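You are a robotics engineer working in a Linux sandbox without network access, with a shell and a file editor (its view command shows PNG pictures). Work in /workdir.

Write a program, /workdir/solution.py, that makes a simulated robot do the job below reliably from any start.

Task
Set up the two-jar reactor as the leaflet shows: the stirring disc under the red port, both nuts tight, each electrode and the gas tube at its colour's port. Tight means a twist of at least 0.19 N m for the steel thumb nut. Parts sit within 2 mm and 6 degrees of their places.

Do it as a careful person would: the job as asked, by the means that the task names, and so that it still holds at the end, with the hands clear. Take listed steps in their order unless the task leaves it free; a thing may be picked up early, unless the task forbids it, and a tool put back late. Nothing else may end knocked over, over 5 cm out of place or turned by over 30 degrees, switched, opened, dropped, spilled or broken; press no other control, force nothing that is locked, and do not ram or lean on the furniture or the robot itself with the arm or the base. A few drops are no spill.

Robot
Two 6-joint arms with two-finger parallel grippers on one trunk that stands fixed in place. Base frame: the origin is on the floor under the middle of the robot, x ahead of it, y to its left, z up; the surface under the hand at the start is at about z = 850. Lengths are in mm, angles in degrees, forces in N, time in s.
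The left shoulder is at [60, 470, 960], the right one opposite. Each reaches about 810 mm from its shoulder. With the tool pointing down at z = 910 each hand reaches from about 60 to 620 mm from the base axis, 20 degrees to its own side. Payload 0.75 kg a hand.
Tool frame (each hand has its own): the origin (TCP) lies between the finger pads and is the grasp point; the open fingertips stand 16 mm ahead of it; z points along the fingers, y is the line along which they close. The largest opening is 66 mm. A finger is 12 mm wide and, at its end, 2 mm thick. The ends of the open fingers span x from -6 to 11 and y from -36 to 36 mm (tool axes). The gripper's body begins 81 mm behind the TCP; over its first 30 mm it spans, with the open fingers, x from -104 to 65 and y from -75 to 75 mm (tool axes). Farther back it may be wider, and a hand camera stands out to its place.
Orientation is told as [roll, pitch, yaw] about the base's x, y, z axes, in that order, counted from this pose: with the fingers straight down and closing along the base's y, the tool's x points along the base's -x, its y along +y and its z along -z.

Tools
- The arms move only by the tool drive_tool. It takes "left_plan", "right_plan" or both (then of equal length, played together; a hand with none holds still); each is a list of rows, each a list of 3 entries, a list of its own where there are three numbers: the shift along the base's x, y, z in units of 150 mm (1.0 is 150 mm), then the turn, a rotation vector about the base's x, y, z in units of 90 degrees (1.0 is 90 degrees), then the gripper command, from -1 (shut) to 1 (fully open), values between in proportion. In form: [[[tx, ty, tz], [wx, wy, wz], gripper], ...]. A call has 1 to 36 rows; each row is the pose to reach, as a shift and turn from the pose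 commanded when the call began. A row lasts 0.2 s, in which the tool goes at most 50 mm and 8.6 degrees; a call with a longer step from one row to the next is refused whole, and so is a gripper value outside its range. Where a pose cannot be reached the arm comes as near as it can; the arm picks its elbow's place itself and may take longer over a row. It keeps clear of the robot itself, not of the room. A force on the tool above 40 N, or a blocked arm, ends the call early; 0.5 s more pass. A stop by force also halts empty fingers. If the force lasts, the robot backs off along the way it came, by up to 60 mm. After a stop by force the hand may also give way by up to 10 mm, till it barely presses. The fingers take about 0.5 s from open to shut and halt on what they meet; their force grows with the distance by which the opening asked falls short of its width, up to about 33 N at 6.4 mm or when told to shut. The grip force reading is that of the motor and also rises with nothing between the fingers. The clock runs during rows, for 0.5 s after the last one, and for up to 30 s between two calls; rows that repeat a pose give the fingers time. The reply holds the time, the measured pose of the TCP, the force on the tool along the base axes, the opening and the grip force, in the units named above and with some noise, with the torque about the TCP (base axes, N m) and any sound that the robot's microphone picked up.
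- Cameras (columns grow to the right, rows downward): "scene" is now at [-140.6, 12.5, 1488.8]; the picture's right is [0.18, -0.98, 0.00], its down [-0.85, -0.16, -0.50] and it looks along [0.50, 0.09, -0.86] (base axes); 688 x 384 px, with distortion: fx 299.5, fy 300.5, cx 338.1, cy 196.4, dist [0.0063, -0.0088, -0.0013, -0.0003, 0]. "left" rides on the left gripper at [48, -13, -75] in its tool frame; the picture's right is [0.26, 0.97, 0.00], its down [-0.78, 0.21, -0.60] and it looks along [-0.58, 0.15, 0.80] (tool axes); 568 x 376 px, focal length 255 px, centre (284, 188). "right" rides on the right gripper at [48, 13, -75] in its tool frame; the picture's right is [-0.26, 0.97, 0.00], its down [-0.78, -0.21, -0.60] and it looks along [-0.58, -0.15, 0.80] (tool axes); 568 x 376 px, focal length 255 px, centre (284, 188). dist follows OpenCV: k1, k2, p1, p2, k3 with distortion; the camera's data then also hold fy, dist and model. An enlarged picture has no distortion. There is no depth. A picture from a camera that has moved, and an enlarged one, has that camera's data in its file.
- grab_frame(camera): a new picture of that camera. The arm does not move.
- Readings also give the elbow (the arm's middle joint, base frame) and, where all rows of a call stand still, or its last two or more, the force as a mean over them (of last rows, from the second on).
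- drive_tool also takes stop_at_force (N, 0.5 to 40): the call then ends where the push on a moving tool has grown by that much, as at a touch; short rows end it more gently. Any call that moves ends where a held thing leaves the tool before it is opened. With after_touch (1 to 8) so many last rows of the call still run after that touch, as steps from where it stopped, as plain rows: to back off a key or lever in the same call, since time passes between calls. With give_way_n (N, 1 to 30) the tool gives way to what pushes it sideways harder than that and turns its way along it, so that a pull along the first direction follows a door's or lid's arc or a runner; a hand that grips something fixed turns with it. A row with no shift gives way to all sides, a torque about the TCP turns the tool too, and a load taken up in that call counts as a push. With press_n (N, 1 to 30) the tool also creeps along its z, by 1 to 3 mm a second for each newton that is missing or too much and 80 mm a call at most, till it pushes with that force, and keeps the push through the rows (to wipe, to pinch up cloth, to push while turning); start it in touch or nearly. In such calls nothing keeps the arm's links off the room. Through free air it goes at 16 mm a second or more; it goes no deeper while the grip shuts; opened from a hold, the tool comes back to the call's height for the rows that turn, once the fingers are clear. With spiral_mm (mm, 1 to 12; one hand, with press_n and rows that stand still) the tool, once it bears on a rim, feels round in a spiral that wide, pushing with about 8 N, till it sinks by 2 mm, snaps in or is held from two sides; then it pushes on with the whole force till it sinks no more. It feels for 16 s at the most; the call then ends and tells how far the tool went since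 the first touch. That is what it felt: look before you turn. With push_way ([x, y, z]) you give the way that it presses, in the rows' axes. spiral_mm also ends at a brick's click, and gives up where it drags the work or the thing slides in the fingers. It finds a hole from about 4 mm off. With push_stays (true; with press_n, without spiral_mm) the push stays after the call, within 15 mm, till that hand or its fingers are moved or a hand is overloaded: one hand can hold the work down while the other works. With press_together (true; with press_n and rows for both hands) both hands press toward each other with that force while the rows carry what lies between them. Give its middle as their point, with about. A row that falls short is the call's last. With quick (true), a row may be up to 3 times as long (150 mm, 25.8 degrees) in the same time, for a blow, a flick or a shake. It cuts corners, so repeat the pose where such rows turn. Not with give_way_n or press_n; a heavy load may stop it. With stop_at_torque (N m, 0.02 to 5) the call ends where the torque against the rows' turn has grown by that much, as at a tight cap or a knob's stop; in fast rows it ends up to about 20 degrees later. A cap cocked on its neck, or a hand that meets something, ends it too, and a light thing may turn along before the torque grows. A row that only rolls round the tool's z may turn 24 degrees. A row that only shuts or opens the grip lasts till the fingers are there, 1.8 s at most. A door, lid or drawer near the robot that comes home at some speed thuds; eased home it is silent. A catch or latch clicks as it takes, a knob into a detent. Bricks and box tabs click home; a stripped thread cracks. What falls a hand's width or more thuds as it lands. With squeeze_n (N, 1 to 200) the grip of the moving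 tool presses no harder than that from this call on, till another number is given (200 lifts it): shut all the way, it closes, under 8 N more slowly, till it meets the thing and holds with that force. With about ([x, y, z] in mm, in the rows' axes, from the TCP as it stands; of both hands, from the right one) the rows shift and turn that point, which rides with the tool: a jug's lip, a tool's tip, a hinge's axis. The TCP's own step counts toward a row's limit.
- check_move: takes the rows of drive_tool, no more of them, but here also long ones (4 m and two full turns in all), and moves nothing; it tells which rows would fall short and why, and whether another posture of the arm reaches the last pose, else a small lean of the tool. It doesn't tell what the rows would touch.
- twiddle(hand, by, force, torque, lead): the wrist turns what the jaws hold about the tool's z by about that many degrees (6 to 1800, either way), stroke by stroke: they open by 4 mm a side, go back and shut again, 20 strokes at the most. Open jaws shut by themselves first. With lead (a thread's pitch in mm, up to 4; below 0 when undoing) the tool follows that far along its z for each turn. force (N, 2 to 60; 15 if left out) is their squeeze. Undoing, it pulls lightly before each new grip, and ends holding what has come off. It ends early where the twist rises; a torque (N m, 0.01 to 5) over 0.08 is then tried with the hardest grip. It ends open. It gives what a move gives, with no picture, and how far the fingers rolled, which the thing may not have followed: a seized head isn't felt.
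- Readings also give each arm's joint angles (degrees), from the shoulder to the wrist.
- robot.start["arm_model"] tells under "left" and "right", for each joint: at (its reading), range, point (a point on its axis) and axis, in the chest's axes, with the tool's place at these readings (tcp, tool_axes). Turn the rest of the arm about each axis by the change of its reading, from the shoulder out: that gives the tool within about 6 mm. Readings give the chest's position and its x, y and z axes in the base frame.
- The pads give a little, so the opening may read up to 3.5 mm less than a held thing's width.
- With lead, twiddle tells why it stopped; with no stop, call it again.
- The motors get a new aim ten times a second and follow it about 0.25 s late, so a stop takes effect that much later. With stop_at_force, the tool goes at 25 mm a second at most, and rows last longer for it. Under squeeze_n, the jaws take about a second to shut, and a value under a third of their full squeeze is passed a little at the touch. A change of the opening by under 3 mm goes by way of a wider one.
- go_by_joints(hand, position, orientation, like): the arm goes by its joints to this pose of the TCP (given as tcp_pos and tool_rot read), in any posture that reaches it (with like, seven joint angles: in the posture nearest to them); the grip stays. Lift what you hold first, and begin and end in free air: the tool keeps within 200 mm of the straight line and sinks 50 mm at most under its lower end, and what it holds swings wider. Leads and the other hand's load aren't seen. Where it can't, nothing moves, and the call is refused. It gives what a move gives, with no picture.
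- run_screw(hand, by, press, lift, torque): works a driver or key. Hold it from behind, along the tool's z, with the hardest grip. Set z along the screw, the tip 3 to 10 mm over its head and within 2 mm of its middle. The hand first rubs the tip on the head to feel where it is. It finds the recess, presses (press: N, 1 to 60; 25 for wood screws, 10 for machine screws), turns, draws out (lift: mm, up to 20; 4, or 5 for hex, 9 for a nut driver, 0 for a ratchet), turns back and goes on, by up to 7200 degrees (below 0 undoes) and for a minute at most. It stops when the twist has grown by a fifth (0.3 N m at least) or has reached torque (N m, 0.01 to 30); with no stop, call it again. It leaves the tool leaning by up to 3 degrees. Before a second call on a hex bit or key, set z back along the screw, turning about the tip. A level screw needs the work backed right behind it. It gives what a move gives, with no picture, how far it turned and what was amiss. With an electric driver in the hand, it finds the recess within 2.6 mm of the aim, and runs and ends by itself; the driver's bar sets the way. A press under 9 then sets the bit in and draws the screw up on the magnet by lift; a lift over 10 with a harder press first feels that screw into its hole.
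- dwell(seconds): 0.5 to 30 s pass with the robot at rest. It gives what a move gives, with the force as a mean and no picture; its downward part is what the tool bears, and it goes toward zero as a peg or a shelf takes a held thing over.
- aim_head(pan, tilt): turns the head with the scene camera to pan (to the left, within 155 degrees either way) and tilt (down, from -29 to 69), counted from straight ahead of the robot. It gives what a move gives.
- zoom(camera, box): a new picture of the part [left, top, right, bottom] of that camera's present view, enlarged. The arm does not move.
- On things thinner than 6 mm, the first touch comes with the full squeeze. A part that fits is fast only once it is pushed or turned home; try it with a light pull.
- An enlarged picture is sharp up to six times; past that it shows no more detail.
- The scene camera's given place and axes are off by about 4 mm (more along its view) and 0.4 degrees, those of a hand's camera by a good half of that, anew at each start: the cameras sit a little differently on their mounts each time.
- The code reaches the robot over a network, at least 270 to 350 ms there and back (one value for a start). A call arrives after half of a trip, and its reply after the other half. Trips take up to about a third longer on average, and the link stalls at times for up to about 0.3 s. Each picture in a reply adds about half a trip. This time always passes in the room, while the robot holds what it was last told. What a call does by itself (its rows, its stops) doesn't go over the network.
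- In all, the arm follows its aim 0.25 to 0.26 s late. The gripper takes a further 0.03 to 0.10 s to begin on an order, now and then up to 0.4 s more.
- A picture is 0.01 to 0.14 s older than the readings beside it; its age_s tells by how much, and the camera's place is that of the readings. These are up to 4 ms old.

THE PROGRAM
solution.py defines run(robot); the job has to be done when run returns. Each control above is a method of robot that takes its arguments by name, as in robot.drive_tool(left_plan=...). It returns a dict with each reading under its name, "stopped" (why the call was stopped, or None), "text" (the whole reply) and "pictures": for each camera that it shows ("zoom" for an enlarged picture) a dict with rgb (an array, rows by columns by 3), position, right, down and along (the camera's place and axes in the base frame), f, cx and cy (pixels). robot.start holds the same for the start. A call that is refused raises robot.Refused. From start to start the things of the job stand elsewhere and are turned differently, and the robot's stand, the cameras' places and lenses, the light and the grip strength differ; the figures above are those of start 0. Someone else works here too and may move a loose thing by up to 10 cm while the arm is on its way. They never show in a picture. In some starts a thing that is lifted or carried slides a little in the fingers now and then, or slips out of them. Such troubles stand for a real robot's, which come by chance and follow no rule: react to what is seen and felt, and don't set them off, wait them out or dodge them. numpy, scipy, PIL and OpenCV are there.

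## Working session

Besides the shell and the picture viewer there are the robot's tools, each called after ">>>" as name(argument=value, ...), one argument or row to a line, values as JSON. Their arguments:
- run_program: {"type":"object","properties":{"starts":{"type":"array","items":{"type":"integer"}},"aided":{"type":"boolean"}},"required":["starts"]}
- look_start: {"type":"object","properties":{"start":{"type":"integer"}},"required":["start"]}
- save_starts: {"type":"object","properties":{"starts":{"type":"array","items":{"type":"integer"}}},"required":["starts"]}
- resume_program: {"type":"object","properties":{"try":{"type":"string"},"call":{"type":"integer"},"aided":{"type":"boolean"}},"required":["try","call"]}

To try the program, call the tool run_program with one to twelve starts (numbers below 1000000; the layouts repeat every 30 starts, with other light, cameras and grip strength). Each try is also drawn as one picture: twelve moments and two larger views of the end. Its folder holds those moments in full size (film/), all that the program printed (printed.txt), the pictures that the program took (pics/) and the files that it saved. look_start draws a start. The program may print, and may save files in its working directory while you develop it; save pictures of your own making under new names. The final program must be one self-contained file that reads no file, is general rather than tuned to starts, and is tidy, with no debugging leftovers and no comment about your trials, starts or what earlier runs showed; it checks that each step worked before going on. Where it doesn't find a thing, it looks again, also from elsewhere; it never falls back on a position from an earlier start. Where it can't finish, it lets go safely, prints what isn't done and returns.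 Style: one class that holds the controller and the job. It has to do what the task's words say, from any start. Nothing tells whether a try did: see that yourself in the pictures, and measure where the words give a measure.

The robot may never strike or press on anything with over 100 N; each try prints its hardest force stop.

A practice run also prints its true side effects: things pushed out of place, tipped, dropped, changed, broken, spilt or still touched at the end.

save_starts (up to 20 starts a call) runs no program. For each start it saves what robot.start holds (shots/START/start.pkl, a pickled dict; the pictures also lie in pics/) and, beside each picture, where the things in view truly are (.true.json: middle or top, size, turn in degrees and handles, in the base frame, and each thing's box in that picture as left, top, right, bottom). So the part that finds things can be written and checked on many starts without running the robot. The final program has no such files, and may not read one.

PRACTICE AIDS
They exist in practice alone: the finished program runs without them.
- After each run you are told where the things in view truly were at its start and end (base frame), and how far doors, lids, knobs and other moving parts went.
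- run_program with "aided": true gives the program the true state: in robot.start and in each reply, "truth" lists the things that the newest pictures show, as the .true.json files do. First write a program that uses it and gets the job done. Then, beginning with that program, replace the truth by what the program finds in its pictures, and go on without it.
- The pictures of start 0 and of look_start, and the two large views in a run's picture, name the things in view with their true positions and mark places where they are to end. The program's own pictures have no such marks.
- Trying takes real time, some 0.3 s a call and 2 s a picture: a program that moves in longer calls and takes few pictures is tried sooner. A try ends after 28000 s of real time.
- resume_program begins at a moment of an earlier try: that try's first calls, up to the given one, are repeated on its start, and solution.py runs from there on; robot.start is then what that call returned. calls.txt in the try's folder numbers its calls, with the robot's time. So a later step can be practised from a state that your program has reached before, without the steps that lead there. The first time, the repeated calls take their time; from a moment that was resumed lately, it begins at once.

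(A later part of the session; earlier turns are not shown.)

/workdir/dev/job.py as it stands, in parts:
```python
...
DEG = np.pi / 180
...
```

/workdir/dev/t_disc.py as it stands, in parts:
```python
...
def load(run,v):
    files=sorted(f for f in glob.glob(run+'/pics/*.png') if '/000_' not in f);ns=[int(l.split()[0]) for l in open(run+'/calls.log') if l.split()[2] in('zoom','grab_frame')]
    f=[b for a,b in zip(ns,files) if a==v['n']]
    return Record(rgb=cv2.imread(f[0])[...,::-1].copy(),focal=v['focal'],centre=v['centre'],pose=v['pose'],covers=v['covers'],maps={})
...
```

```bash
cd /workdir/dev; cat > t_lag.py <<'E'
from wrap import *
for st,arm,tag in ((10,'right','0'),(13,'right','0'),(8,'left','1')):
    R=[r for r in pickle.load(open('/workdir/runs/032_start%d/lag.pkl'%st,'rb')) if r[1]==arm and r[0]==tag]
    print(st,arm,np.round(R[0][2]/DEG))
    for j in (0,1,2,4):
        print(' j%d cmd'%j,' '.join('%5.2f'%(r[3][j]/DEG) for r in R))
        print('    got',' '.join('%5.2f'%(r[4][j]/DEG) for r in R))
        print('    off',' '.join('%5.2f'%v for v in np.cumsum([(r[3][j]-r[4][j])/DEG for r in R])))
E
python3 t_lag.py
```

```text
10 right [49.0 38.0 40.0  0.0 88.0 -0.0]
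 j0 cmd -0.59  0.65 -0.16  0.75 -0.64  0.27 -0.49 -0.02 -0.89  0.21  0.06  0.01 -0.45  0.06  0.06  0.33  0.00 -0.84 -0.78  0.62 -0.35 -0.14  0.32  0.18 -0.36 -0.01
    got -0.63  0.48 -0.02  0.82 -0.53  0.00 -0.13 -0.21 -0.11 -0.01  0.05 -0.01 -0.15  0.00  0.02  0.12  0.03 -0.20 -0.82  0.57 -0.11 -0.31  0.01  0.25 -0.07 -0.06
    off  0.04  0.21  0.07  0.01 -0.09  0.18 -0.18  0.01 -0.77 -0.56 -0.55 -0.52 -0.83 -0.77 -0.73 -0.52 -0.54 -1.18 -1.14 -1.09 -1.32 -1.15 -0.84 -0.90 -1.19 -1.15
 j1 cmd -1.85 -0.71 -0.40  2.40  1.35 -0.87 -3.09 -0.46 -4.74  2.28 -1.77 -0.97 -0.57  0.35  0.35  2.29  0.89 -2.88 -1.89 -0.41 -0.03 -1.74 -0.04 -0.04  3.15  0.62
    got  0.06 -0.30 -0.36 -0.16  1.87 -0.08 -2.22 -0.04  0.72  2.12 -0.07 -0.81 -0.77 -0.01 -0.13  1.03  1.25 -1.36 -0.29 -0.38 -0.08 -1.65 -0.01 -0.52  1.33  1.45
    off -1.91 -2.31 -2.36  0.19 -0.32 -1.11 -1.98 -2.40 -7.86 -7.70 -9.40 -9.56 -9.36 -9.01 -8.52 -7.26 -7.62 -9.14 -10.75 -10.78 -10.74 -10.83 -10.86 -10.38 -8.57 -9.40
 j2 cmd -0.64  0.68  0.79 -4.12 -1.65  1.63  4.87 -0.34  9.07  0.49 -0.52  0.36  2.41  0.07 -1.07 -4.63 -1.06  5.60  2.85 -0.59 -0.42  4.96  0.49  0.34 -5.76 -0.39
    got -1.04 -0.38  0.29 -1.81 -2.63  0.65  5.07 -0.12 -4.68  0.58 -0.52 -0.20  2.34  0.70 -1.30 -3.35 -1.82  2.64  2.53  0.05 -0.58  3.81  0.15  1.80 -4.71 -2.14
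    off  0.40  1.47  1.96 -0.35  0.63  1.61  1.41  1.20 14.95 14.86 14.86 15.41 15.48 14.85 15.07 13.79 14.55 17.51 17.83 17.18 17.35 18.50 18.84 17.38 16.33 18.07
 j4 cmd  0.43 -0.29 -0.58  2.91  0.99 -0.90 -2.59  0.44 -8.32 -1.54  0.05  0.27 -2.08  0.58  0.13  3.49  0.23 -4.45 -1.72  0.40  0.23 -2.62 -0.47 -0.48  3.54  0.20
    got  0.48  0.29 -0.54  1.67  1.66 -0.37 -2.85  0.56  3.83 -1.38 -0.24  0.51 -2.17  0.20  0.35  3.04  0.57 -2.11 -1.71  0.01  0.38 -2.06  0.00 -1.60  3.10  1.32
    off -0.05 -0.64 -0.68  0.55 -0.11 -0.64 -0.38 -0.50 -12.65 -12.80 -12.51 -12.75 -12.65 -12.28 -12.49 -12.05 -12.39 -14.74 -14.74 -14.35 -14.50 -15.06 -15.54 -14.41 -13.96 -15.08
13 right [46.0 33.0 48.0 -0.0 95.0  0.0]
 j0 cmd -0.57  0.34  0.27 -0.61 -0.14  0.02  0.37  0.02 -1.03 -0.63  0.70  0.04  0.35 -0.04 -0.07  0.17 -0.05 -1.08 -0.48  0.12  0.19  0.10  0.08  0.04  0.33 -0.14
    got -0.49 -0.01  0.49 -0.35 -0.15  0.00  0.05  0.06  0.01 -0.74  0.39  0.01  0.37  0.02  0.00  0.05  0.02 -0.11 -0.32 -0.04  0.01  0.02  0.04 -0.02  0.41  0.04
    off -0.08  0.27  0.05 -0.21 -0.20 -0.18  0.15  0.11 -0.93 -0.82 -0.51 -0.48 -0.50 -0.55 -0.62 -0.51 -0.58 -1.55 -1.72 -1.55 -1.37 -1.29 -1.25 -1.20 -1.28 -1.46
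 j1 cmd -2.45 -0.85 -0.15  2.29  0.16  0.13 -1.65 -0.34 -2.98  3.12 -1.16 -0.94 -1.26 -0.34  0.41 -1.58  0.67 -2.72  2.56  0.30 -0.39 -3.07 -0.64 -0.11  2.38  0.72
    got -0.40 -0.70 -0.29  1.07  0.03  0.01 -0.11 -0.17  0.13  2.60  0.25 -0.40 -0.93 -0.58 -0.03 -1.52  0.01 -1.20  1.71  0.53 -0.04 -1.57 -0.53 -0.29  0.65  0.90
    off -2.05 -2.20 -2.06 -0.84 -0.71 -0.59 -2.13 -2.30 -5.41 -4.89 -6.30 -6.84 -7.17 -6.93 -6.49 -6.54 -5.89 -7.41 -6.56 -6.79 -7.13 -8.63 -8.74 -8.55 -6.82 -7.00
 j2 cmd -1.16  1.09  0.63 -0.18  0.28 -0.52 -0.12  0.92  5.31 -3.27 -0.33  1.19  1.06  0.45 -0.59  4.19 -0.79  4.87 -3.51 -0.30  0.77  5.34  0.42  0.00 -2.51 -0.45
    got -1.80  0.01  0.80 -0.28  0.59  0.04 -0.57  0.28 -2.43 -2.31 -1.04  0.87  0.44  0.80  0.01  4.04 -0.14  1.71 -3.20 -0.75  0.14  4.90  0.42  0.39 -1.78 -0.61
    off  0.64  1.72  1.54  1.64  1.34  0.77  1.21  1.84  9.59  8.62  9.32  9.65 10.27  9.92  9.31  9.45  8.80 11.96 11.65 12.10 12.74 13.19 13.19 12.80 12.07 12.23
 j4 cmd  1.45 -0.16 -0.18 -1.33 -0.44  0.31  0.38 -0.51 -5.13  0.96  0.33 -0.70 -0.19 -0.35  0.40 -2.68  0.38 -4.68  1.50 -0.01 -0.24 -3.11 -0.20 -0.03  0.90  0.25
    got  1.31  0.09 -0.11 -0.89 -0.62  0.05  0.68 -0.21  2.45  0.40  0.79 -0.61  0.16 -0.59  0.14 -2.66  0.13 -1.62  1.50  0.23 -0.09 -2.92 -0.17 -0.21  0.59  0.09
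    off  0.15 -0.10 -0.16 -0.60 -0.42 -0.16 -0.46 -0.76 -8.33 -7.77 -8.23 -8.32 -8.67 -8.43 -8.17 -8.18 -7.93 -10.99 -11.00 -11.23 -11.38 -11.58 -11.61 -11.43 -11.12 -10.96
8 left [-42.0 -23.0 115.0  -0.0  88.0   0.0]
 j0 cmd -0.92 -0.52  0.22 -0.59  0.21  0.30  1.13  0.15 -1.59 -0.80  0.31  0.21 -0.51 -0.24  0.01 -0.95  0.44 -1.89  1.22  0.18 -0.30 -0.83  1.03 -0.31 -0.22 -0.16
    got -0.40 -0.65 -0.07 -0.42 -0.17  0.52  0.98  0.05 -0.44 -0.64  0.00  0.16  0.07 -0.24 -0.34 -0.87  0.01 -0.43  1.04  0.36 -0.01 -1.52  0.88  0.03 -0.06  0.09
    off -0.52 -0.39 -0.10 -0.27  0.11 -0.11  0.04  0.13 -1.02 -1.18 -0.87 -0.82 -1.40 -1.39 -1.04 -1.12 -0.69 -2.16 -1.98 -2.15 -2.44 -1.74 -1.58 -1.93 -2.09 -2.34
 j1 cmd  1.71 -1.20 -0.22 -0.76  1.72  0.30 -1.17  0.42  0.27  1.26 -0.87 -0.84 -1.07  0.34  0.45  1.17 -0.90 -1.41 -0.67 -0.27 -0.18  1.31 -0.78 -0.77  2.05 -0.65
    got  1.22 -0.58 -0.11 -1.17  0.83  0.67 -0.58  0.03  1.10  0.95  0.23 -1.12 -1.27 -0.07  0.33  1.01 -0.09 -1.41 -0.00 -0.10 -0.26  0.66 -0.00 -0.86  1.34 -0.00
    off  0.49 -0.13 -0.24  0.18  1.06  0.70  0.11  0.49 -0.33 -0.03 -1.12 -0.85 -0.65 -0.25 -0.13  0.03 -0.78 -0.77 -1.45 -1.62 -1.53 -0.88 -1.65 -1.57 -0.86 -1.51
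 j2 cmd -2.47 -0.24  0.00  2.33  0.25 -0.43 -2.17  0.24 -0.20  4.04  0.24  0.19 -1.06 -0.29 -0.03 -1.23 -0.11  1.17 -0.33 -0.13  0.10  2.50  0.18  0.15 -1.03 -0.34
    got -1.57 -0.24 -0.41  1.83  0.50  0.08 -2.16 -0.08 -0.70  3.47  0.05  0.30 -0.22 -0.26 -0.24 -0.91 -0.19  0.39 -0.11 -0.19 -0.06  1.88  0.03  0.35 -0.23 -0.46
    off -0.90 -0.90 -0.49  0.01 -0.24 -0.74 -0.75 -0.43  0.07  0.64  0.83  0.73 -0.12 -0.15  0.06 -0.26 -0.17  0.61  0.40  0.46  0.62  1.24  1.39  1.19  0.39  0.51
 j4 cmd  1.34  0.35 -0.30 -1.93 -0.17  0.61  1.55 -0.15  0.36 -4.18 -0.01 -0.01  2.03 -0.21 -0.04  0.81  0.28 -1.79  0.48 -0.27 -0.17 -2.03  0.15  0.04 -0.27 -0.05
    got  0.75  0.52  0.22 -1.76 -0.54  0.35  1.64  0.05  1.38 -4.13  0.01  0.05  1.91 -0.10  0.05  0.34  0.29 -0.86  0.63  0.01 -0.18 -2.11  0.07 -0.00 -0.10 -0.10
    off  0.59  0.41 -0.10 -0.27  0.10  0.36  0.27  0.07 -0.94 -0.99 -1.00 -1.07 -0.95 -1.06 -1.14 -0.67 -0.68 -1.61 -1.76 -2.03 -2.02 -1.95 -1.86 -1.82 -2.00 -1.95
```

```bash
cd /workdir; wc -l src/*.py; cat src/d_robot.py
```

```text
  351 src/a_geometry.py
  244 src/b_things.py
  353 src/c_vision.py
  458 src/d_robot.py
  584 src/e_handling.py
 1990 total


# ---------------------------------------------------------------- the robot at work

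class Trouble(Exception):
    """A step didn't go as it should."""


class Reactor:
    """Drives the two arms through the steps of the leaflet."""

    def __init__(self, robot):
        self.robot = robot
        self.reply = robot.start
        self.arms = [self.new_arm(name) for name in SIDES]
        self.board = body('board', BOARD)
        self.stand = body('stand', STAND)
        self.shades = [body('rack', RACK_SHADE), body('leaflet', LEAFLET, LEAFLET_POSE)]
        self.ground = np.full(CELLS, TABLE, np.float32)
        self.mapped = None, None
        self.unknown = [body('unknown', [block((-100, -400, 0), (130, 480, 135))])]
        self.loose = []
        self.placed = []
        self.todo = list(STEPS)
        self.spots = self.likely = self.wish = None
        self.lost_at = np.full(2, np.inf)
        self.unrest = 0
        self.dice = np.random.default_rng(0)
        self.note(robot.start)
        for arm in self.arms:
            picture = robot.start['pictures'][arm.name]
            arm.aim = arm.read
            arm.told_mount = inv(shift(*arm.shoulder) @ arm.read) @ told_pose(picture)

    def new_arm(self, name):
        start = self.robot.start
        shoulder = np.add(start['chest position'], start['arm_model'][name]['point'][1])
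        return Record(name=name, side=SIDES[name], shoulder=shoulder, base=None, read=None,
                      errors=np.zeros(39), cov=np.diag(ERROR_SIZES ** 2), seen_at=np.zeros(6),
                      mount=camera_mount(SIDES[name]), tip=np.eye(4), opening=WIDEST,
                      width=WIDEST, force=np.zeros(3), lag=np.zeros(6), held=None, parked=False,
                      calibrated=False)

    # ------------------------------------------------------------ readings and the arms' model

    def note(self, reply):
        self.reply = reply
        for arm in self.arms:
            turn = Rotation.from_euler('xyz', reply[arm.name + '_tool_rot'], degrees=True)
            place = reply[arm.name + '_tcp_pos'] - arm.shoulder
            arm.read = framed(turn.as_matrix() @ DOWN[:3, :3], place)
            arm.width = reply[arm.name + '_grip_width']
            arm.force = np.array(reply[arm.name + '_wrist_force'])
            arm.twist = -arm.read[:3, Z] @ reply[arm.name + '_wrist_torque']
        return reply

    def tool(self, arm, joints=None):
        """Where the tool truly is in the work frame, now or at these joint readings."""
        joints = inverse(arm.read) if joints is None else joints
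        return arm.base @ forward(joints, arm.errors)[0] @ arm.tip

    def rough_joints(self, arm, tools):
        return inverse(inv(arm.base @ shift(*arm.errors[SHIFTS][:3])) @ tools) - arm.errors[OFFSETS]

    def joints_for(self, arm, tool):
        """The joint readings at which the tool truly has this pose."""
        joints = self.rough_joints(arm, tool)
        goal = inv(arm.base) @ tool @ inv(arm.tip)
        scale = np.array([1, 1, 1, 200, 200, 200])
        for _ in range(6):
            pose, slopes = forward(joints, arm.errors)
            J = slopes[:, OFFSETS] * scale[:, None]
            joints = joints + np.linalg.solve(J.T @ J + 30 * np.eye(6),
                                              J.T @ (gap(goal, pose) * scale))
        return joints

    def reading_for(self, arm, tool):
        return forward(self.joints_for(arm, tool))[0]

    # ------------------------------------------------------------ moving

    def drive(self, arm, steps, **options):
        """One call with a row for each step, a shift and a turn from the pose last commanded."""
        rows = [[list(step[:3] / 150), list(step[3:] / (90 * DEG)), 2 * arm.opening / WIDEST - 1]
                for step in steps]
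        self.note(self.robot.drive_tool(**{arm.name + '_plan': rows}, **options))
        arm.aim = arm.read if self.reply['stopped'] else nudged(arm.aim, steps[-1])
        return self.reply['stopped']

    def send(self, arm, path, rest=0, eager=10, **options):
        """Drives through poses as the arm reads them; tells why it was stopped, if it was.

        A joint trails its command by FRICTION_LAG, so one that turns round gets that much extra,
        the sooner the more eager the move is.
        """
        path = list(path) + [path[-1]] * rest
        while path:
            joints = start = inverse(arm.read)
            steps, lag, last = [np.zeros(6)], arm.lag, arm.read
            while path and len(steps) < 33 and norm(steps[-1][3:]) < 115 * DEG:
                lag = np.clip(lag + eager * (inverse(path[0]) - joints), -FRICTION_LAG, FRICTION_LAG)
                joints = inverse(path.pop(0))
                pose = forward(joints + lag - arm.lag)[0]
                rows = int((norm(gap(pose, last).reshape(2, 3), axis=1) / LONGEST_ROW).max()) + 1
                steps += list(np.linspace(steps[-1], gap(pose, arm.read), rows + 1)[1:])
                last = pose
            stopped = self.drive(arm, steps[1:], **options)
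            end = inverse(arm.read)
            short = np.where(abs(end - start) > .5 * DEG, 0, joints - end)
            arm.lag = np.clip(lag + short, -FRICTION_LAG, FRICTION_LAG)
            if stopped:
                return stopped
        return None

    def glide(self, arm, goal, pace=25, **options):
        """Moves the tool straight to goal, by pace mm a row at the most."""
        path = stepped(straight(arm.read, self.reading_for(arm, goal)), pace)
        return self.send(arm, path, **options)

    def settle(self, arm, goal, across=1., along=1.5, tries=5, pace=12):
        """Glides to goal again and again, till friction has left the tool near enough to it."""
        for _ in range(tries):
            miss = gap(goal, self.tool(arm))
            if norm(miss[:2]) < across and abs(miss[Z]) < along and norm(miss[3:]) < 1.5 * DEG:
                return True
            if self.glide(arm, goal, pace, eager=10 if norm(miss[:3]) > 3 else .7):
                break
        return False

    def grip(self, arm, opening, **options):
        arm.opening = float(np.clip(opening, 0, WIDEST))
        self.drive(arm, [np.zeros(6)] * 2, **options)

    def terrain(self, without=None, things=None):
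        """The height map of the things as they stand, or of those given."""
        things = things or [self.stand, *self.unknown, *self.loose, *self.placed]
        things = [b for b in things if b is not without]
        key = [b.pose.round(1).tolist() for b in things]
        if key != self.mapped[0]:
            self.mapped = key, widened(piled(self.ground, things))
        return self.mapped[1]

    def strain(self, arm, tools):
        """How ill the arm takes these tool poses: 0 at ease, infinite out of reach."""
        joints = self.rough_joints(arm, tools)
        low, high = JOINT_RANGE
        spare = np.minimum(joints - low, high - joints) / DEG
        spare[..., 2] -= np.maximum(-arm.errors[2], 0) / DEG
        cost = (np.maximum(1 - spare / [20, 15, 32, 90, 30, 40], 0) ** 2) @ [9, 9, 26, 9, 12, 9]
        return np.where(spare.min(-1) < 0, np.inf, cost)

    def posture_cost(self, arm, tools, opening, terrain, tight=False):
        """Strain and lack of room at each of these tool poses; in a tight spot any room will do."""
        cost = self.strain(arm, tools)
        possible = np.isfinite(cost)
        points, wish = hand_points(opening)
        points = carry(tools[possible], points)
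        share = (clearance(terrain, points, .6 * (wish - 4)) / wish).min(-1, initial=1)
        lack = np.where(share < .3, np.inf, 80 * (1 - share) ** 2)
        if tight:
            room = clearance(terrain, points).min(-1, initial=9)
            lack = np.minimum(lack, np.where(room < 0, np.inf, 160 - 12 * room))
        cost[possible] += lack
        return cost

    def climb(self, arm, tool, height):
        """The way from a pose up to a height, drawn in where the arm's reach demands it."""
        wrist = point(tool, z=-LINKS[5, Z]) - arm.base[:3, 3]
        reach = max(norm(wrist), EASY_REACH)

        def way(t):
            rise = t * max(height - tool[Z, 3], 0)
            excess = norm(wrist[:2]) - max(reach ** 2 - (wrist[Z] + rise) ** 2, 0) ** .5
            return shift(*-max(excess, 0) * unit(wrist[:2]), rise) @ tool
        return way

    def climbing_room(self, arm, tool, height, points, terrain):
        """The least room of the points where that way leaves the vertical."""
        tools = np.array(list(map(self.climb(arm, tool, height), np.linspace(0, 1, 16))))
        tools = tools[norm(tools[:, :2, 3] - tool[:2, 3], axis=1) > 1]
        return clearance(terrain, carry(tools, points)).min(initial=MARGINS[-1])

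    def travel(self, arm, goal, pace=35):
        """Takes the tool to goal over everything that stands in the way."""
        if arm.parked:
            for other in self.arms:
                if other is not arm:
                    self.park(other)
        arm.parked = False
        if not arm.held and arm.opening < arm.width - 3:
            self.grip(arm, arm.opening)
        terrain = self.terrain()
        points = hand_points(max(arm.opening, arm.width))[0]
        if arm.held:
            points = np.r_[points, carry(arm.held.pose, skin(arm.held.solids, 8))]

        def room(tools):
            spots = carry(np.array(tools), points)
            return sum(clearance(terrain, spots, below).min() for below in (0, 8, 20))

        start = self.tool(arm)
        if arm.opening > arm.width + 3 and room([start]) < 9:
            opening, arm.opening = arm.opening, arm.width
            self.glide(arm, self.climb(arm, start, start[Z, 3] + 35)(1))
            start, arm.opening = self.tool(arm), opening
        wanted = min(room([start]), room([goal]))
        best = None
        for height in np.arange(min(start[Z, 3], goal[Z, 3]), 360, 20):
            up, down = self.climb(arm, start, height), self.climb(arm, goal, height)
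            first, last = self.joints_for(arm, up(1)), self.joints_for(arm, down(1))
            swing = np.linspace(first, last, max(10, int(abs(last - first).max() / .05)))
            tools = [self.tool(arm, q) for q in swing]
            length = norm(np.diff([t[:3, 3] for t in tools], axis=0), axis=1).sum()
            lack = (3 * MARGINS[-1] if length > 60 else wanted) - room(tools)
            if best is None or lack < best[0]:
                best = lack, up, first, last, down
            if lack <= 0:
                break
        _, up, first, last, down = best
        path = (stepped(lambda t: self.reading_for(arm, up(t)), pace, 0)
                + stepped(lambda t: forward(first + t * (last - first))[0], pace)
                + stepped(lambda t: self.reading_for(arm, down(1 - t)), pace * .7, 0))
        stopped = self.send(arm, path)
        if stopped:
            raise Trouble('the %s arm was stopped on its way' % arm.name)

    def park(self, arm, ahead=270, out=10):
        """Takes the hand up and out to its own side."""
        if not arm.parked:
            self.travel(arm, arm.base @ shift(ahead, out * arm.side, 210) @ DOWN)
            arm.parked = True

    # ------------------------------------------------------------ looking

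    def picture(self, arm, points=None, margin=0):
        """A view of the hand's camera; with points, enlarged to them and a margin round them."""
        if points is None:
            picture = self.robot.grab_frame(camera=arm.name)['pictures'][arm.name]
            arm.read = shift(*-arm.shoulder) @ told_pose(picture) @ inv(arm.told_mount)
        else:
            whole = view_of(self.robot.start['pictures'][arm.name], self.tool(arm) @ arm.mount)
            size = np.array(whole.rgb.shape[1::-1])
            pixels = project(whole, carry(shift(*point(compass(4), margin).T), points))
            pixels = np.clip(pixels.reshape(-1, 2), 0, size)
            half = size * np.clip(((np.ptp(pixels, axis=0) + 14) / size).max(), 1 / 6, 1) / 2
            middle = np.clip((pixels.min(0) + pixels.max(0)) / 2, half, size - half)
            box = np.clip(np.r_[middle - half, middle + half], 0, np.r_[size, size])
            picture = self.robot.zoom(camera=arm.name, box=box.tolist())['pictures']['zoom']
        return self.aimed(arm, view_of(picture, None))

    def aimed(self, arm, view):
        """The view with its pose and its covers set from where the hand now is."""
        tool = self.tool(arm)
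        view.pose = tool @ arm.mount
        view.covers = [body('fingers', finger_covers(arm.width), tool)]
        return view

    def landmarks(self):
        return [self.board, self.stand] + [b for b in self.placed if b.name == 'lid']

    def things(self, *without):
        """The things that can't be seen through."""
        every = [self.board, self.stand, *self.shades, *self.loose, *self.placed]
        return [b for b in every if b.name != 'jar' and not any(b is w for w in without)]

    def look(self, arm):
        """Takes a picture and calibrates the arm by the board and the stand in it."""
        view = self.picture(arm)
        joints = inverse(arm.read)
        keep = np.ones(39)
        keep[REMAINDER] = np.exp(-norm(joints - arm.seen_at) / .5)
        arm.errors = arm.errors * keep
        arm.cov = arm.cov * np.outer(keep, keep) + np.diag((1 - keep ** 2) * ERROR_SIZES ** 2)
        arm.seen_at = joints

        view = self.aimed(arm, view)
        pose, slopes = forward(joints, arm.errors)
        pose = arm.base @ pose
        expected = slopes @ arm.cov @ slopes.T
        marks = self.landmarks()
        others = self.things(*marks) + (moved([arm.held], self.tool(arm)) if arm.held else [])
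        found = search([view], marks, pose[:3, 3], expected, others)
        view.found = found
        if found.count > 40 and found.score > (.5 if arm.calibrated else .62):
            arm.calibrated = True
            seen = inv(arm.base) @ inv(motion(found.step, pose[:3, 3])) @ pose
            before = arm.errors
            for _ in range(3):
                pose, slopes = forward(joints, arm.errors)
                gain = arm.cov @ slopes.T @ inv(slopes @ arm.cov @ slopes.T)
                arm.errors = before + gain @ (gap(seen, pose) + slopes @ (arm.errors - before))
            gained = np.eye(39) - gain @ slopes
            arm.cov = gained @ arm.cov @ gained.T + gain @ found.cov @ gain.T
        return self.aimed(arm, view)

    def find_fingers(self, arm, views):
        """Learns from views with the fingers open where the fingertips lie from the camera."""
        nominal = camera_mount(arm.side)
        views = [Record(**{**vars(view), 'pose': nominal, 'covers': []}) for view in views]
        fingers = [body('fingers', finger_edges(arm.width))]
        found = search(views, fingers, nominal[:3, 3], spread(2.2, .15))
        arm.tip = motion(found.step, nominal[:3, 3])
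        arm.mount = inv(arm.tip) @ nominal
        self.trace('fingers', found)
        return found.score > .6

    def vantage(self, arm, target, distance, like=DOWN):
        """A free tool pose, turned much like like, that points at target from that far."""
        yaws, tilts = np.meshgrid(np.arange(-180, 180, 15) * DEG, np.arange(-40, 61, 10) * DEG)
        turns = np.r_[[framed(like[:3, :3], (0, 0, 0))],
                      spin(Z, yaws.ravel()) @ spin(Y, -tilts.ravel()) @ DOWN]
        unlike = Rotation.from_matrix(turns[:, :3, :3] @ like[:3, :3].T).magnitude() / DEG
        terrain, things = self.terrain(), self.things()
        options = []
        for farther in (0, 30, 70):
            tools = shift(*target) @ turns @ shift(z=-distance - farther)
            cost = self.posture_cost(arm, shift(z=-8) @ tools, WIDEST, terrain)
            cost += unlike / 4 + (lean(turns @ DOWN) / 15) ** 2 + farther / 8
            options += [(c, tool) for c, tool in zip(cost, tools) if np.isfinite(c)]
        options.sort(key=lambda option: option[0])
        for _, tool in options[:150]:
            eye = (tool @ arm.mount)[:3, 3]
            if not hidden(things, eye, np.array([target + 22 * unit(eye - target)]))[0]:
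                return tool
        if not options:
            raise Trouble('the %s hand has no place to look from' % arm.name)
        return options[0][1]

    def find_stand(self):
        """Sets the work frame from the scene camera, with the hands out of its way."""
        for arm in self.arms:
            arm.base = shift(*arm.shoulder - [350, 0, MAT_HEIGHT])
            self.glide(arm, self.climb(arm, self.tool(arm), 300)(1), 30)
        height, width = self.robot.start['pictures']['scene']['rgb'].shape[:2]
        for ahead, out in ((270, 10), (170, -40), (300, -120)):
            for arm in self.arms:
                arm.parked = False
                self.park(arm, ahead, out)
            picture = self.robot.zoom(camera='scene', box=[0, 0, width, height])['pictures']['zoom']
            view = view_of(picture, told_pose(picture))
            origin, score = board_place(view, [self.board, self.stand], self.shades)
            self.trace('board', origin, score)
            if score > .25:
                break
        else:
            raise Trouble('the set-up board is not in view')
        for arm in self.arms:
            arm.base = shift(*arm.shoulder - origin)
        bases = [body('base', [tube(105, -110, -50), tube(70, -50, 60)], arm.base)
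                 for arm in self.arms]
        self.ground = piled(bare_table(), [self.board, self.shades[1], *bases])
        self.spots = np.r_[free_ground(self.terrain(things=[self.stand]), 16, 6),
                           grid((30, 110), (-370, -150), 16, RACK_TOP)] + 12 * UP
        self.likely = np.exp(-np.maximum(past_mat(self.spots)[0], 0) / 70)
        self.wish = self.likely.copy()

    def calibrate(self, arm):
        """Shows the stand to the hand's camera from several sides."""
        views = []
        for x, y in ((0, 50), (-55, 130), (40, 250), (60, 60), (-40, 0), (0, 120), (0, -40)):
            self.travel(arm, self.vantage(arm, np.array([x, y * arm.side, 0.]), 200))
            views.append(self.scan(arm))
            if len(views) > 2 and arm.calibrated and self.find_fingers(arm, views):
                return
        raise Trouble('the %s hand does not see the stand' % arm.name)

    # ------------------------------------------------------------ finding the parts

    def missing(self, name):
        """Whether fewer of these parts are known than are still needed."""
        return sum(s.name == name for s in self.todo) > sum(b.name == name for b in self.loose)

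    def recognise(self, arm, thing, doubt):
        """Takes an enlarged picture of a thing and, if it is there, corrects its pose."""
        view = self.picture(arm, extent(thing), 2 * doubt)
        others = self.things(thing)
        found = matched(view, thing, others, doubt)
        if any(b is thing for b in self.loose):
            found.good = confirms(thing.name, found)
        else:
            found.good = convincing(view, thing.name, found, others)
        if found.good:
            thing.pose = found.pose
        self.trace('see_' + thing.name, view, [part(thing.name, found.pose)], found, found.good, found.pose, getattr(thing, 'share', ''))
        return found

    def vacant(self, name, spots):
        """At which spots such a part could stand without running into one that is known."""
        free = np.ones(spots.shape[:-1], bool)
        for b in self.loose:
            if b.name not in LONG_PARTS:
                least = (GRIPS[b.name].width + GRIPS[name].width * (name != 'lid')) / 2 - 4
                free &= norm(spots[..., :2] - middle(b)[:2], axis=-1) > least
        return free

    def guesses(self, view, name, lying):
        """Where the view may show such a part, apart from the things that are known."""
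        spots = np.empty((0, 3)) if lying else np.reshape(SLOTS.get(name, []), (-1, 3))
        if lying or name not in (*PORTS, 'bridge'):
            terrain = self.terrain(things=[self.stand, *self.loose, *self.placed])
            room = 0 if name == 'lid' else .3 * GRIPS[name].width
            spots = np.r_[spots, free_ground(terrain, 2 if room < 10 else 3, room)]
        spots = spots[self.vacant(name, spots)]
        return hints(view, name, spots, resting_poses(name, lying), self.things())

    def scan(self, arm, fallen=False):
        """Takes a picture, and a closer one of each place where it may show a missing part."""
        view = self.look(arm)
        if arm.calibrated:
            for name, look in LOOKS.items():
                for lying in (False, True) if fallen and look.lying else (False,):
                    for guess in self.guesses(view, name, lying) if self.missing(name) else ():
                        if (self.missing(name) and self.recognise(arm, guess, 3).good
                                and self.vacant(name, middle(guess))):
                            self.loose.append(guess)
            self.wish[in_sight(view, self.spots, self.things())] *= .25
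        return view

    def outlooks(self):
        """Poses of the hands over the table, the spots that each one shows, and its ease."""
        turns = spin(Z, np.arange(-90, 91, 45)[:, None] * DEG) @ spin(Y, np.array([15, -5, -30]) * DEG)
        places = shift(*grid((-140, 221), (-480, 541), 60, 195).T)
        tools = (places[:, None, None] @ turns @ DOWN).reshape(-1, 4, 4)
        terrain, things = self.terrain(), self.things()
        options = []
        for arm in self.arms:
            view = view_of(self.robot.start['pictures'][arm.name], None)
            costs = self.posture_cost(arm, shift(z=-10) @ tools, WIDEST, terrain)
            for tool, cost in zip(tools[costs < 8], costs[costs < 8]):
                view.pose = tool @ arm.mount
                view.covers = [body('fingers', finger_covers(WIDEST), tool)]
                options.append((arm, tool, in_sight(view, self.spots, things), 1 - cost / 30))
        return map(np.array, zip(*options))

    def look_for(self, names, fallen=True):
        """Looks from one place after another, where most is yet unseen, till the parts are found."""
        if not any(map(self.missing, names)):
            return
        arms, tools, shown, ease = self.outlooks()
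        rarity = (shown.sum(0) + 5.) ** -.5
        for count in range(24):
            if count == 5:
                fallen, self.wish = True, self.wish + self.likely / 2
            busy = np.array([.6 if arm.parked else 1 for arm in arms])
            k = (shown @ (self.wish * rarity) * ease * busy).argmax()
            ease[k] = 0
            arms[k].opening = WIDEST
            self.travel(arms[k], tools[k])
            self.scan(arms[k], fallen)
            if not any(map(self.missing, names)):
                return

    def forget(self, thing):
        """Notes that a thing isn't where it was, so that it is looked for round there first."""
        self.loose = [b for b in self.loose if b is not thing]
        self.lost_at = middle(thing)[:2]
        apart = norm(self.spots[:, :2] - self.lost_at, axis=1)
        self.wish = np.exp(-apart / 60) + .02 * self.likely
```

```bash
cd /workdir; cat src/b_things.py
```

```text
# ---------------------------------------------------------------- the things of the job

MAT_HEIGHT = 856.
TABLE = -6.
WALL_Y, BACK_ROW_X = 630., 345.
MAT = block((-87.5, -390, TABLE), (127.7, 390, 0), 12)
HOLDER_HOLES = [(102, y) for y in (-50, 0, 50)]
HOLDER_TOP, RACK_TOP = 12., 77.2
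BOARD = [MAT, block((88, -70, 0), (116, 70, HOLDER_TOP), 3),
         *[ring(5.8, HOLDER_TOP, *at) for at in HOLDER_HOLES],
         block((19.7, -386, 70), (110, -144, RACK_TOP), 1)]
RACK_SHADE = [wedge([[1, 0, 0, 110], [-1, 0, 0, -21], [0, 1, 0, -144], [0, -1, 0, 386],
                     [0, 0, 1, 70], [0, 0, -1, 0]])]
LEAFLET = [block((-1, -131, 0), (1, 291, 315))]
LEAFLET_POSE = shift(135) @ spin(Y, 32 * DEG)

WELL_Y, POST_Y, FLOOR, WELL_TOP, POST_TOP, STUD_TOP = 52., 98., 14., 26., 92., 113.4
STAND = [block((-37.4, -109.8, 2), (37.4, 109.8, FLOOR - .8), 1)] + [
    solid for s in (-1, 1) for solid in (
        tube(33.85, FLOOR - .6, WELL_TOP - .3, 28.8, y=s * WELL_Y),
        tube(5, FLOOR - .6, 87.3, y=s * POST_Y), tube(10.9, 87.3, POST_TOP, y=s * POST_Y),
        tube(2.7, POST_TOP, STUD_TOP - .7, y=s * POST_Y))]

PORTS = {'red': (-14, 59), 'green': (14, 59), 'yellow': (-14, -59), 'blue': (14, -59)}
ELECTRODES = ('green', 'red', 'yellow')
LEG_Y, LID_TOP = 39., 10.
LID = [block((-28, -110, 0), (28, 110, LID_TOP), 7)]
LID += [ring(r, LID_TOP, 0, s * y) for s in (-1, 1) for r, y in ((3.5, POST_Y), (4.5, LEG_Y))]
LID += [ring(r, LID_TOP, *at) for at in PORTS.values() for r in (5.7, 11.4)]

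ELECTRODE = [tube(3, 0, 72), tube(7, 72, 90), tube(1, 90, 102)]
BRIDGE = [rod((0, -26, 113), (0, 26, 113), 4)] + [
    solid for s in (-1, 1) for solid in (
        tube(4, 0, 62, y=s * LEG_Y), tube(7, 62, 68, y=s * LEG_Y),
        rod((0, s * LEG_Y, 68), (0, s * LEG_Y, 100), 4))]
JAR_BORE = 25.
SHAPES = {
    'jar': [tube(28, .5, 70), ring(JAR_BORE, 70)],
    'disc': [tube(9.9, 3.8, 6.3)],
    'collar': [rod((0, 0, 0), (0, 0, 7.2), 24.5), tube(29, 7.2, 15, 21)],
    'lid': LID,
    'nut': [rod((0, 0, 0), (0, 0, 4.5), 6), tube(12.65, 4.5, 13), ring(3.3, 13)],
    'bushing': [tube(5.3, 0, 9), tube(8, 9, 18), ring(3.2, 18)],
    'red': ELECTRODE, 'green': ELECTRODE, 'yellow': ELECTRODE,
    'blue': [tube(3, 0, 61), tube(5.2, 61, 70), tube(8, 70, 90), tube(2, 90, 104)],
    'bridge': BRIDGE,
}

# How each part is gripped: its width there, how low on it the fingertips may reach, how far
# behind the tips its middle lies, and how far the tool may lean from the part's axis.
GRIPS = {name: Record(width=w, floor=f, depth=d, lean=l) for names, (w, f, d, l) in {
    ('jar',): (57, 44, 14, 50), ('disc',): (20, 5.5, 2.5, 50), ('collar',): (58, 8, 4, 50),
    ('lid',): (56, 1.5, 5, 40), ('nut',): (26, 3.5, 5.5, 65), ('bushing',): (16, 10.2, 5, 90),
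    ('red', 'green', 'yellow'): (14, 74, 8, 70), ('blue',): (16, 73, 8, 70),
    ('bridge',): (8, 105, 8, 50)}.items() for name in names}
LONG_PARTS = ('lid', 'bridge')


def looks(mark, hint, match, colour=None, reach=3, lying=None):
    """How a part is known: a point of it that has to show within reach of a colour, the shares of
    its outline that have to lie on edges from afar and from near, and how high that point is when
    the part lies on its side.
    """
    return Record(mark=np.array(mark, float), hint=hint, match=match, colour=colour, reach=reach,
                  lying=lying)


LOOKS = {
    'lid': looks((*PORTS['red'], LID_TOP), .4, .6, 'red', 8),
    **{colour: looks((0, 0, 84), .05, .45, colour, lying=7) for colour in PORTS},
    'bridge': looks((0, 0, 113), .05, .4, 'straw', lying=5),
    'collar': looks((0, 0, 15), .3, .5, 'orange', 25),
    'jar': looks((0, 0, 35), .25, .45, lying=28),
    'nut': looks((0, 0, 13), .45, .65),
    'disc': looks((0, 0, 7), .45, .52, 'white'),
    'bushing': looks((0, 0, 12), .25, .58, 'black', 4, lying=8),
}

# Ranges of hue, saturation and value.
COLOURS = {
    'red': [((170, 110, 40), (180, 255, 255)), ((0, 110, 40), (6, 255, 255))],
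    'orange': [((4, 130, 60), (17, 255, 255))], 'yellow': [((16, 130, 60), (32, 255, 255))],
    'straw': [((16, 50, 60), (34, 190, 255))], 'green': [((55, 90, 30), (90, 255, 255))],
    'blue': [((104, 130, 40), (122, 255, 255))], 'white': [((0, 0, 90), (180, 70, 255))],
    'black': [((0, 0, 0), (180, 255, 75))],
}
RACK_SLOTS = [(95, y) for y in (-175, -235, -295, -355)]
SLOTS = {**{colour: [(*at, 7 if colour == 'blue' else 5) for at in RACK_SLOTS] for colour in PORTS},
         'bridge': [(37, -265, 15)], 'bushing': [(*at, 3) for at in HOLDER_HOLES]}
LOOK_ALIKES = {'nut': 'disc', 'disc': 'nut'}
HOVER = 14.
NUT_DROP, NUT_OPENING, PITCH, TIGHT = 6.3, 44., 1., .25
SECOND_MOUTH = {'jar': 8., 'blue': 9.}
PECKS = [(0, 0)] * 2 + [(r * np.cos(a * DEG), r * np.sin(a * DEG)) for r, angles in (
    (1.4, (0, 180, 60, 240, 120, 300)), (2.7, (0, 180, 90, 270, 45, 225, 135, 315))) for a in angles]
LID_CLEAR_X = -64.
AWKWARD = 25.
ATTEMPTS = 5
SPARE_SPOTS = [(-64, y) for y in range(-120, 121, 40)] + [
    (x, y) for x in (-60, 0, 60) for y in (180, 250, 320)]


def place(name, seat, depth, tilt=90):
    """A step of the leaflet: a part, its pose on the stand, how far it sinks into it, and the
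    tool's tilt up to which the hand's camera sees enough of the part.
    """
    return Record(name=name, seat=seat, depth=depth, tilt=tilt, cost=0)


LID_SEAT = shift(z=POST_TOP)
STEPS = [
    *[place('jar', shift(0, s * WELL_Y, FLOOR), WELL_TOP - FLOOR) for s in (-1, 1)],
    place('disc', shift(0, WELL_Y, FLOOR + 4), 66),
    *[place('collar', shift(0, s * WELL_Y, POST_TOP - 15), 7) for s in (-1, 1)],
    place('lid', LID_SEAT, STUD_TOP - POST_TOP),
    *[place('nut', LID_SEAT @ shift(0, s * POST_Y, LID_TOP + NUT_DROP),
            STUD_TOP - POST_TOP - LID_TOP - NUT_DROP) for s in (1, -1)],
    *[place('bushing', LID_SEAT @ shift(*PORTS[colour], LID_TOP - 9), 9) for colour in ELECTRODES],
    *[place(colour, LID_SEAT @ shift(*PORTS[colour], LID_TOP + 9 - 72), 72, 30)
      for colour in ELECTRODES],
    place('blue', LID_SEAT @ shift(*PORTS['blue'], LID_TOP - 70), 70),
    place('bridge', LID_SEAT @ shift(z=LID_TOP - 62), 62)]


def mouth_marks(name):
    """Points round the openings that a part goes into, from the middle between them."""
    apart = {'lid': POST_Y, 'bridge': LEG_Y}.get(name, 0)
    radius = 29 if name in ('jar', 'disc', 'collar') else 9
    circle = point(compass(8), radius)
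    return np.r_[circle + [0, apart, 0], circle - [0, apart, 0]]


def part(name, pose):
    return body(name, SHAPES[name], pose)


def extent(thing):
    """Points on a thing, in the work frame."""
    return carry(thing.pose, skin(thing.solids, 8))


def middle(thing):
    points = extent(thing)
    return (points.min(0) + points.max(0)) / 2


def top_of(thing):
    """A point in the middle of a thing, a little under its top."""
    return np.r_[middle(thing)[:2], extent(thing)[:, Z].max() - 8]


def stands_in_hole(thing):
    return thing.name in (*PORTS, 'bridge') and lean(thing.pose) < 45


def rise(thing):
    """How far a thing has to be lifted to be free of what it stands in."""
    foot = thing.pose[Z, 3]
    rim = RACK_TOP if foot < 20 else POST_TOP + LID_TOP + 9
    return rim + 10 - foot if stands_in_hole(thing) else 30


def overhang(thing, tool):
    """How far the tool has to rise for its fingertips to be level with the thing's top."""
    tips = carry(tool, hand_points(GRIPS[thing.name].width)[0])[:, Z].min()
    return max(extent(thing)[:, Z].max() - tips, 0)


def fits(name, opening):
    """Whether fingers that were told to shut and read this opening hold such a part."""
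    return GRIPS[name].width - 5 < opening < GRIPS[name].width + 2.5


def grasp(name, floor, tilt, sway):
    """The tool's pose on a part, with the fingertips down to floor: the line along which they
    close slopes by sway, and the tool leans about that line by tilt.
    """
    depth = min(GRIPS[name].depth, 4.5) if abs(tilt) > 58 * DEG else GRIPS[name].depth
    height = floor + depth * np.cos(tilt) + 4.9 * abs(np.sin(tilt))
    across = spin(Z, np.pi / 2 * (name in LONG_PARTS))
    return (shift(z=height) @ across @ spin(X, sway) @ spin(Y, -tilt) @ DOWN
            @ shift(-1 if name == 'nut' else -PAD_MIDDLE, 0, depth - FINGER_TIP))


def holds(name, tight):
    """The grasps on a part, the most upright first; in a tight spot, by its very top and aslant."""
    g, top = GRIPS[name], skin(SHAPES[name], 8)[:, Z].max()
    options = []
    for sway in range(-24, 25, 4) if tight else (0,):
        floor = top - 4.3 - g.width / 2 * abs(np.sin(sway * DEG)) if tight else g.floor
        options += [Record(pose=turn @ grasp(name, floor, tilt * DEG, sway * DEG), tilt=tilt,
                           sway=sway, cost=(tilt / 15) ** 2 + abs(sway) / 2 + 5 * tight)
                    for tilt in range(-g.lean, g.lean + 1, 5)
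                    for turn in compass(2 if name == 'lid' else 1)]
    return sorted(options, key=lambda hold: hold.cost)


# ---------------------------------------------------------------- room to move

CELL, CORNER, CELLS = 1.5, np.array([-450., -780.]), (600, 1040)
MARGINS = np.array([0, 1.5, 3, 4.5, 6, 9, 12, 15, 21])


def cells_of(points):
    """The height map's cells under points, counted row by row."""
    row, column = (np.clip((points[..., k] - CORNER[k]) / CELL, 0, CELLS[k] - 1).astype(int)
                   for k in (X, Y))
    return row * CELLS[Y] + column


def bare_table():
    """The height map of the table, closed off at the wall and at the gear that stands behind."""
    x, y = (CORNER[k] + CELL * np.indices(CELLS)[k] for k in (X, Y))
    return np.where((y > WALL_Y) | (x > BACK_ROW_X), 600, TABLE).astype(np.float32)


def piled(heights, bodies):
    """A height map with the bodies added."""
    heights = heights.copy()
    for b in bodies:
        points = carry(b.pose, skin(b.solids, 1.2))
        np.maximum.at(heights.ravel(), cells_of(points), points[:, Z].astype(np.float32))
    return heights


def widened(heights):
    """The height map grown sideways by each of the margins."""
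    layers = [heights]
    for count, step in enumerate(np.diff(MARGINS / CELL).round().astype(int)):
        form = cv2.MORPH_RECT if count == 1 else cv2.MORPH_ELLIPSE
        layers.append(cv2.dilate(layers[-1], cv2.getStructuringElement(form, (2 * step + 1,) * 2)))
    return [layer.ravel() for layer in layers]


def clearance(terrain, points, below=0.):
    """How far each point, lowered by below, is from the terrain sideways; -1 inside it."""
    cells, heights = cells_of(points), points[..., Z] - below
    near = terrain[-1][cells] >= heights
    cells, heights = cells[near], heights[near]
    room = np.full(near.shape, MARGINS[-1])
    room[near] = np.r_[-1, MARGINS][sum(layer[cells] < heights for layer in terrain)]
    return room
```

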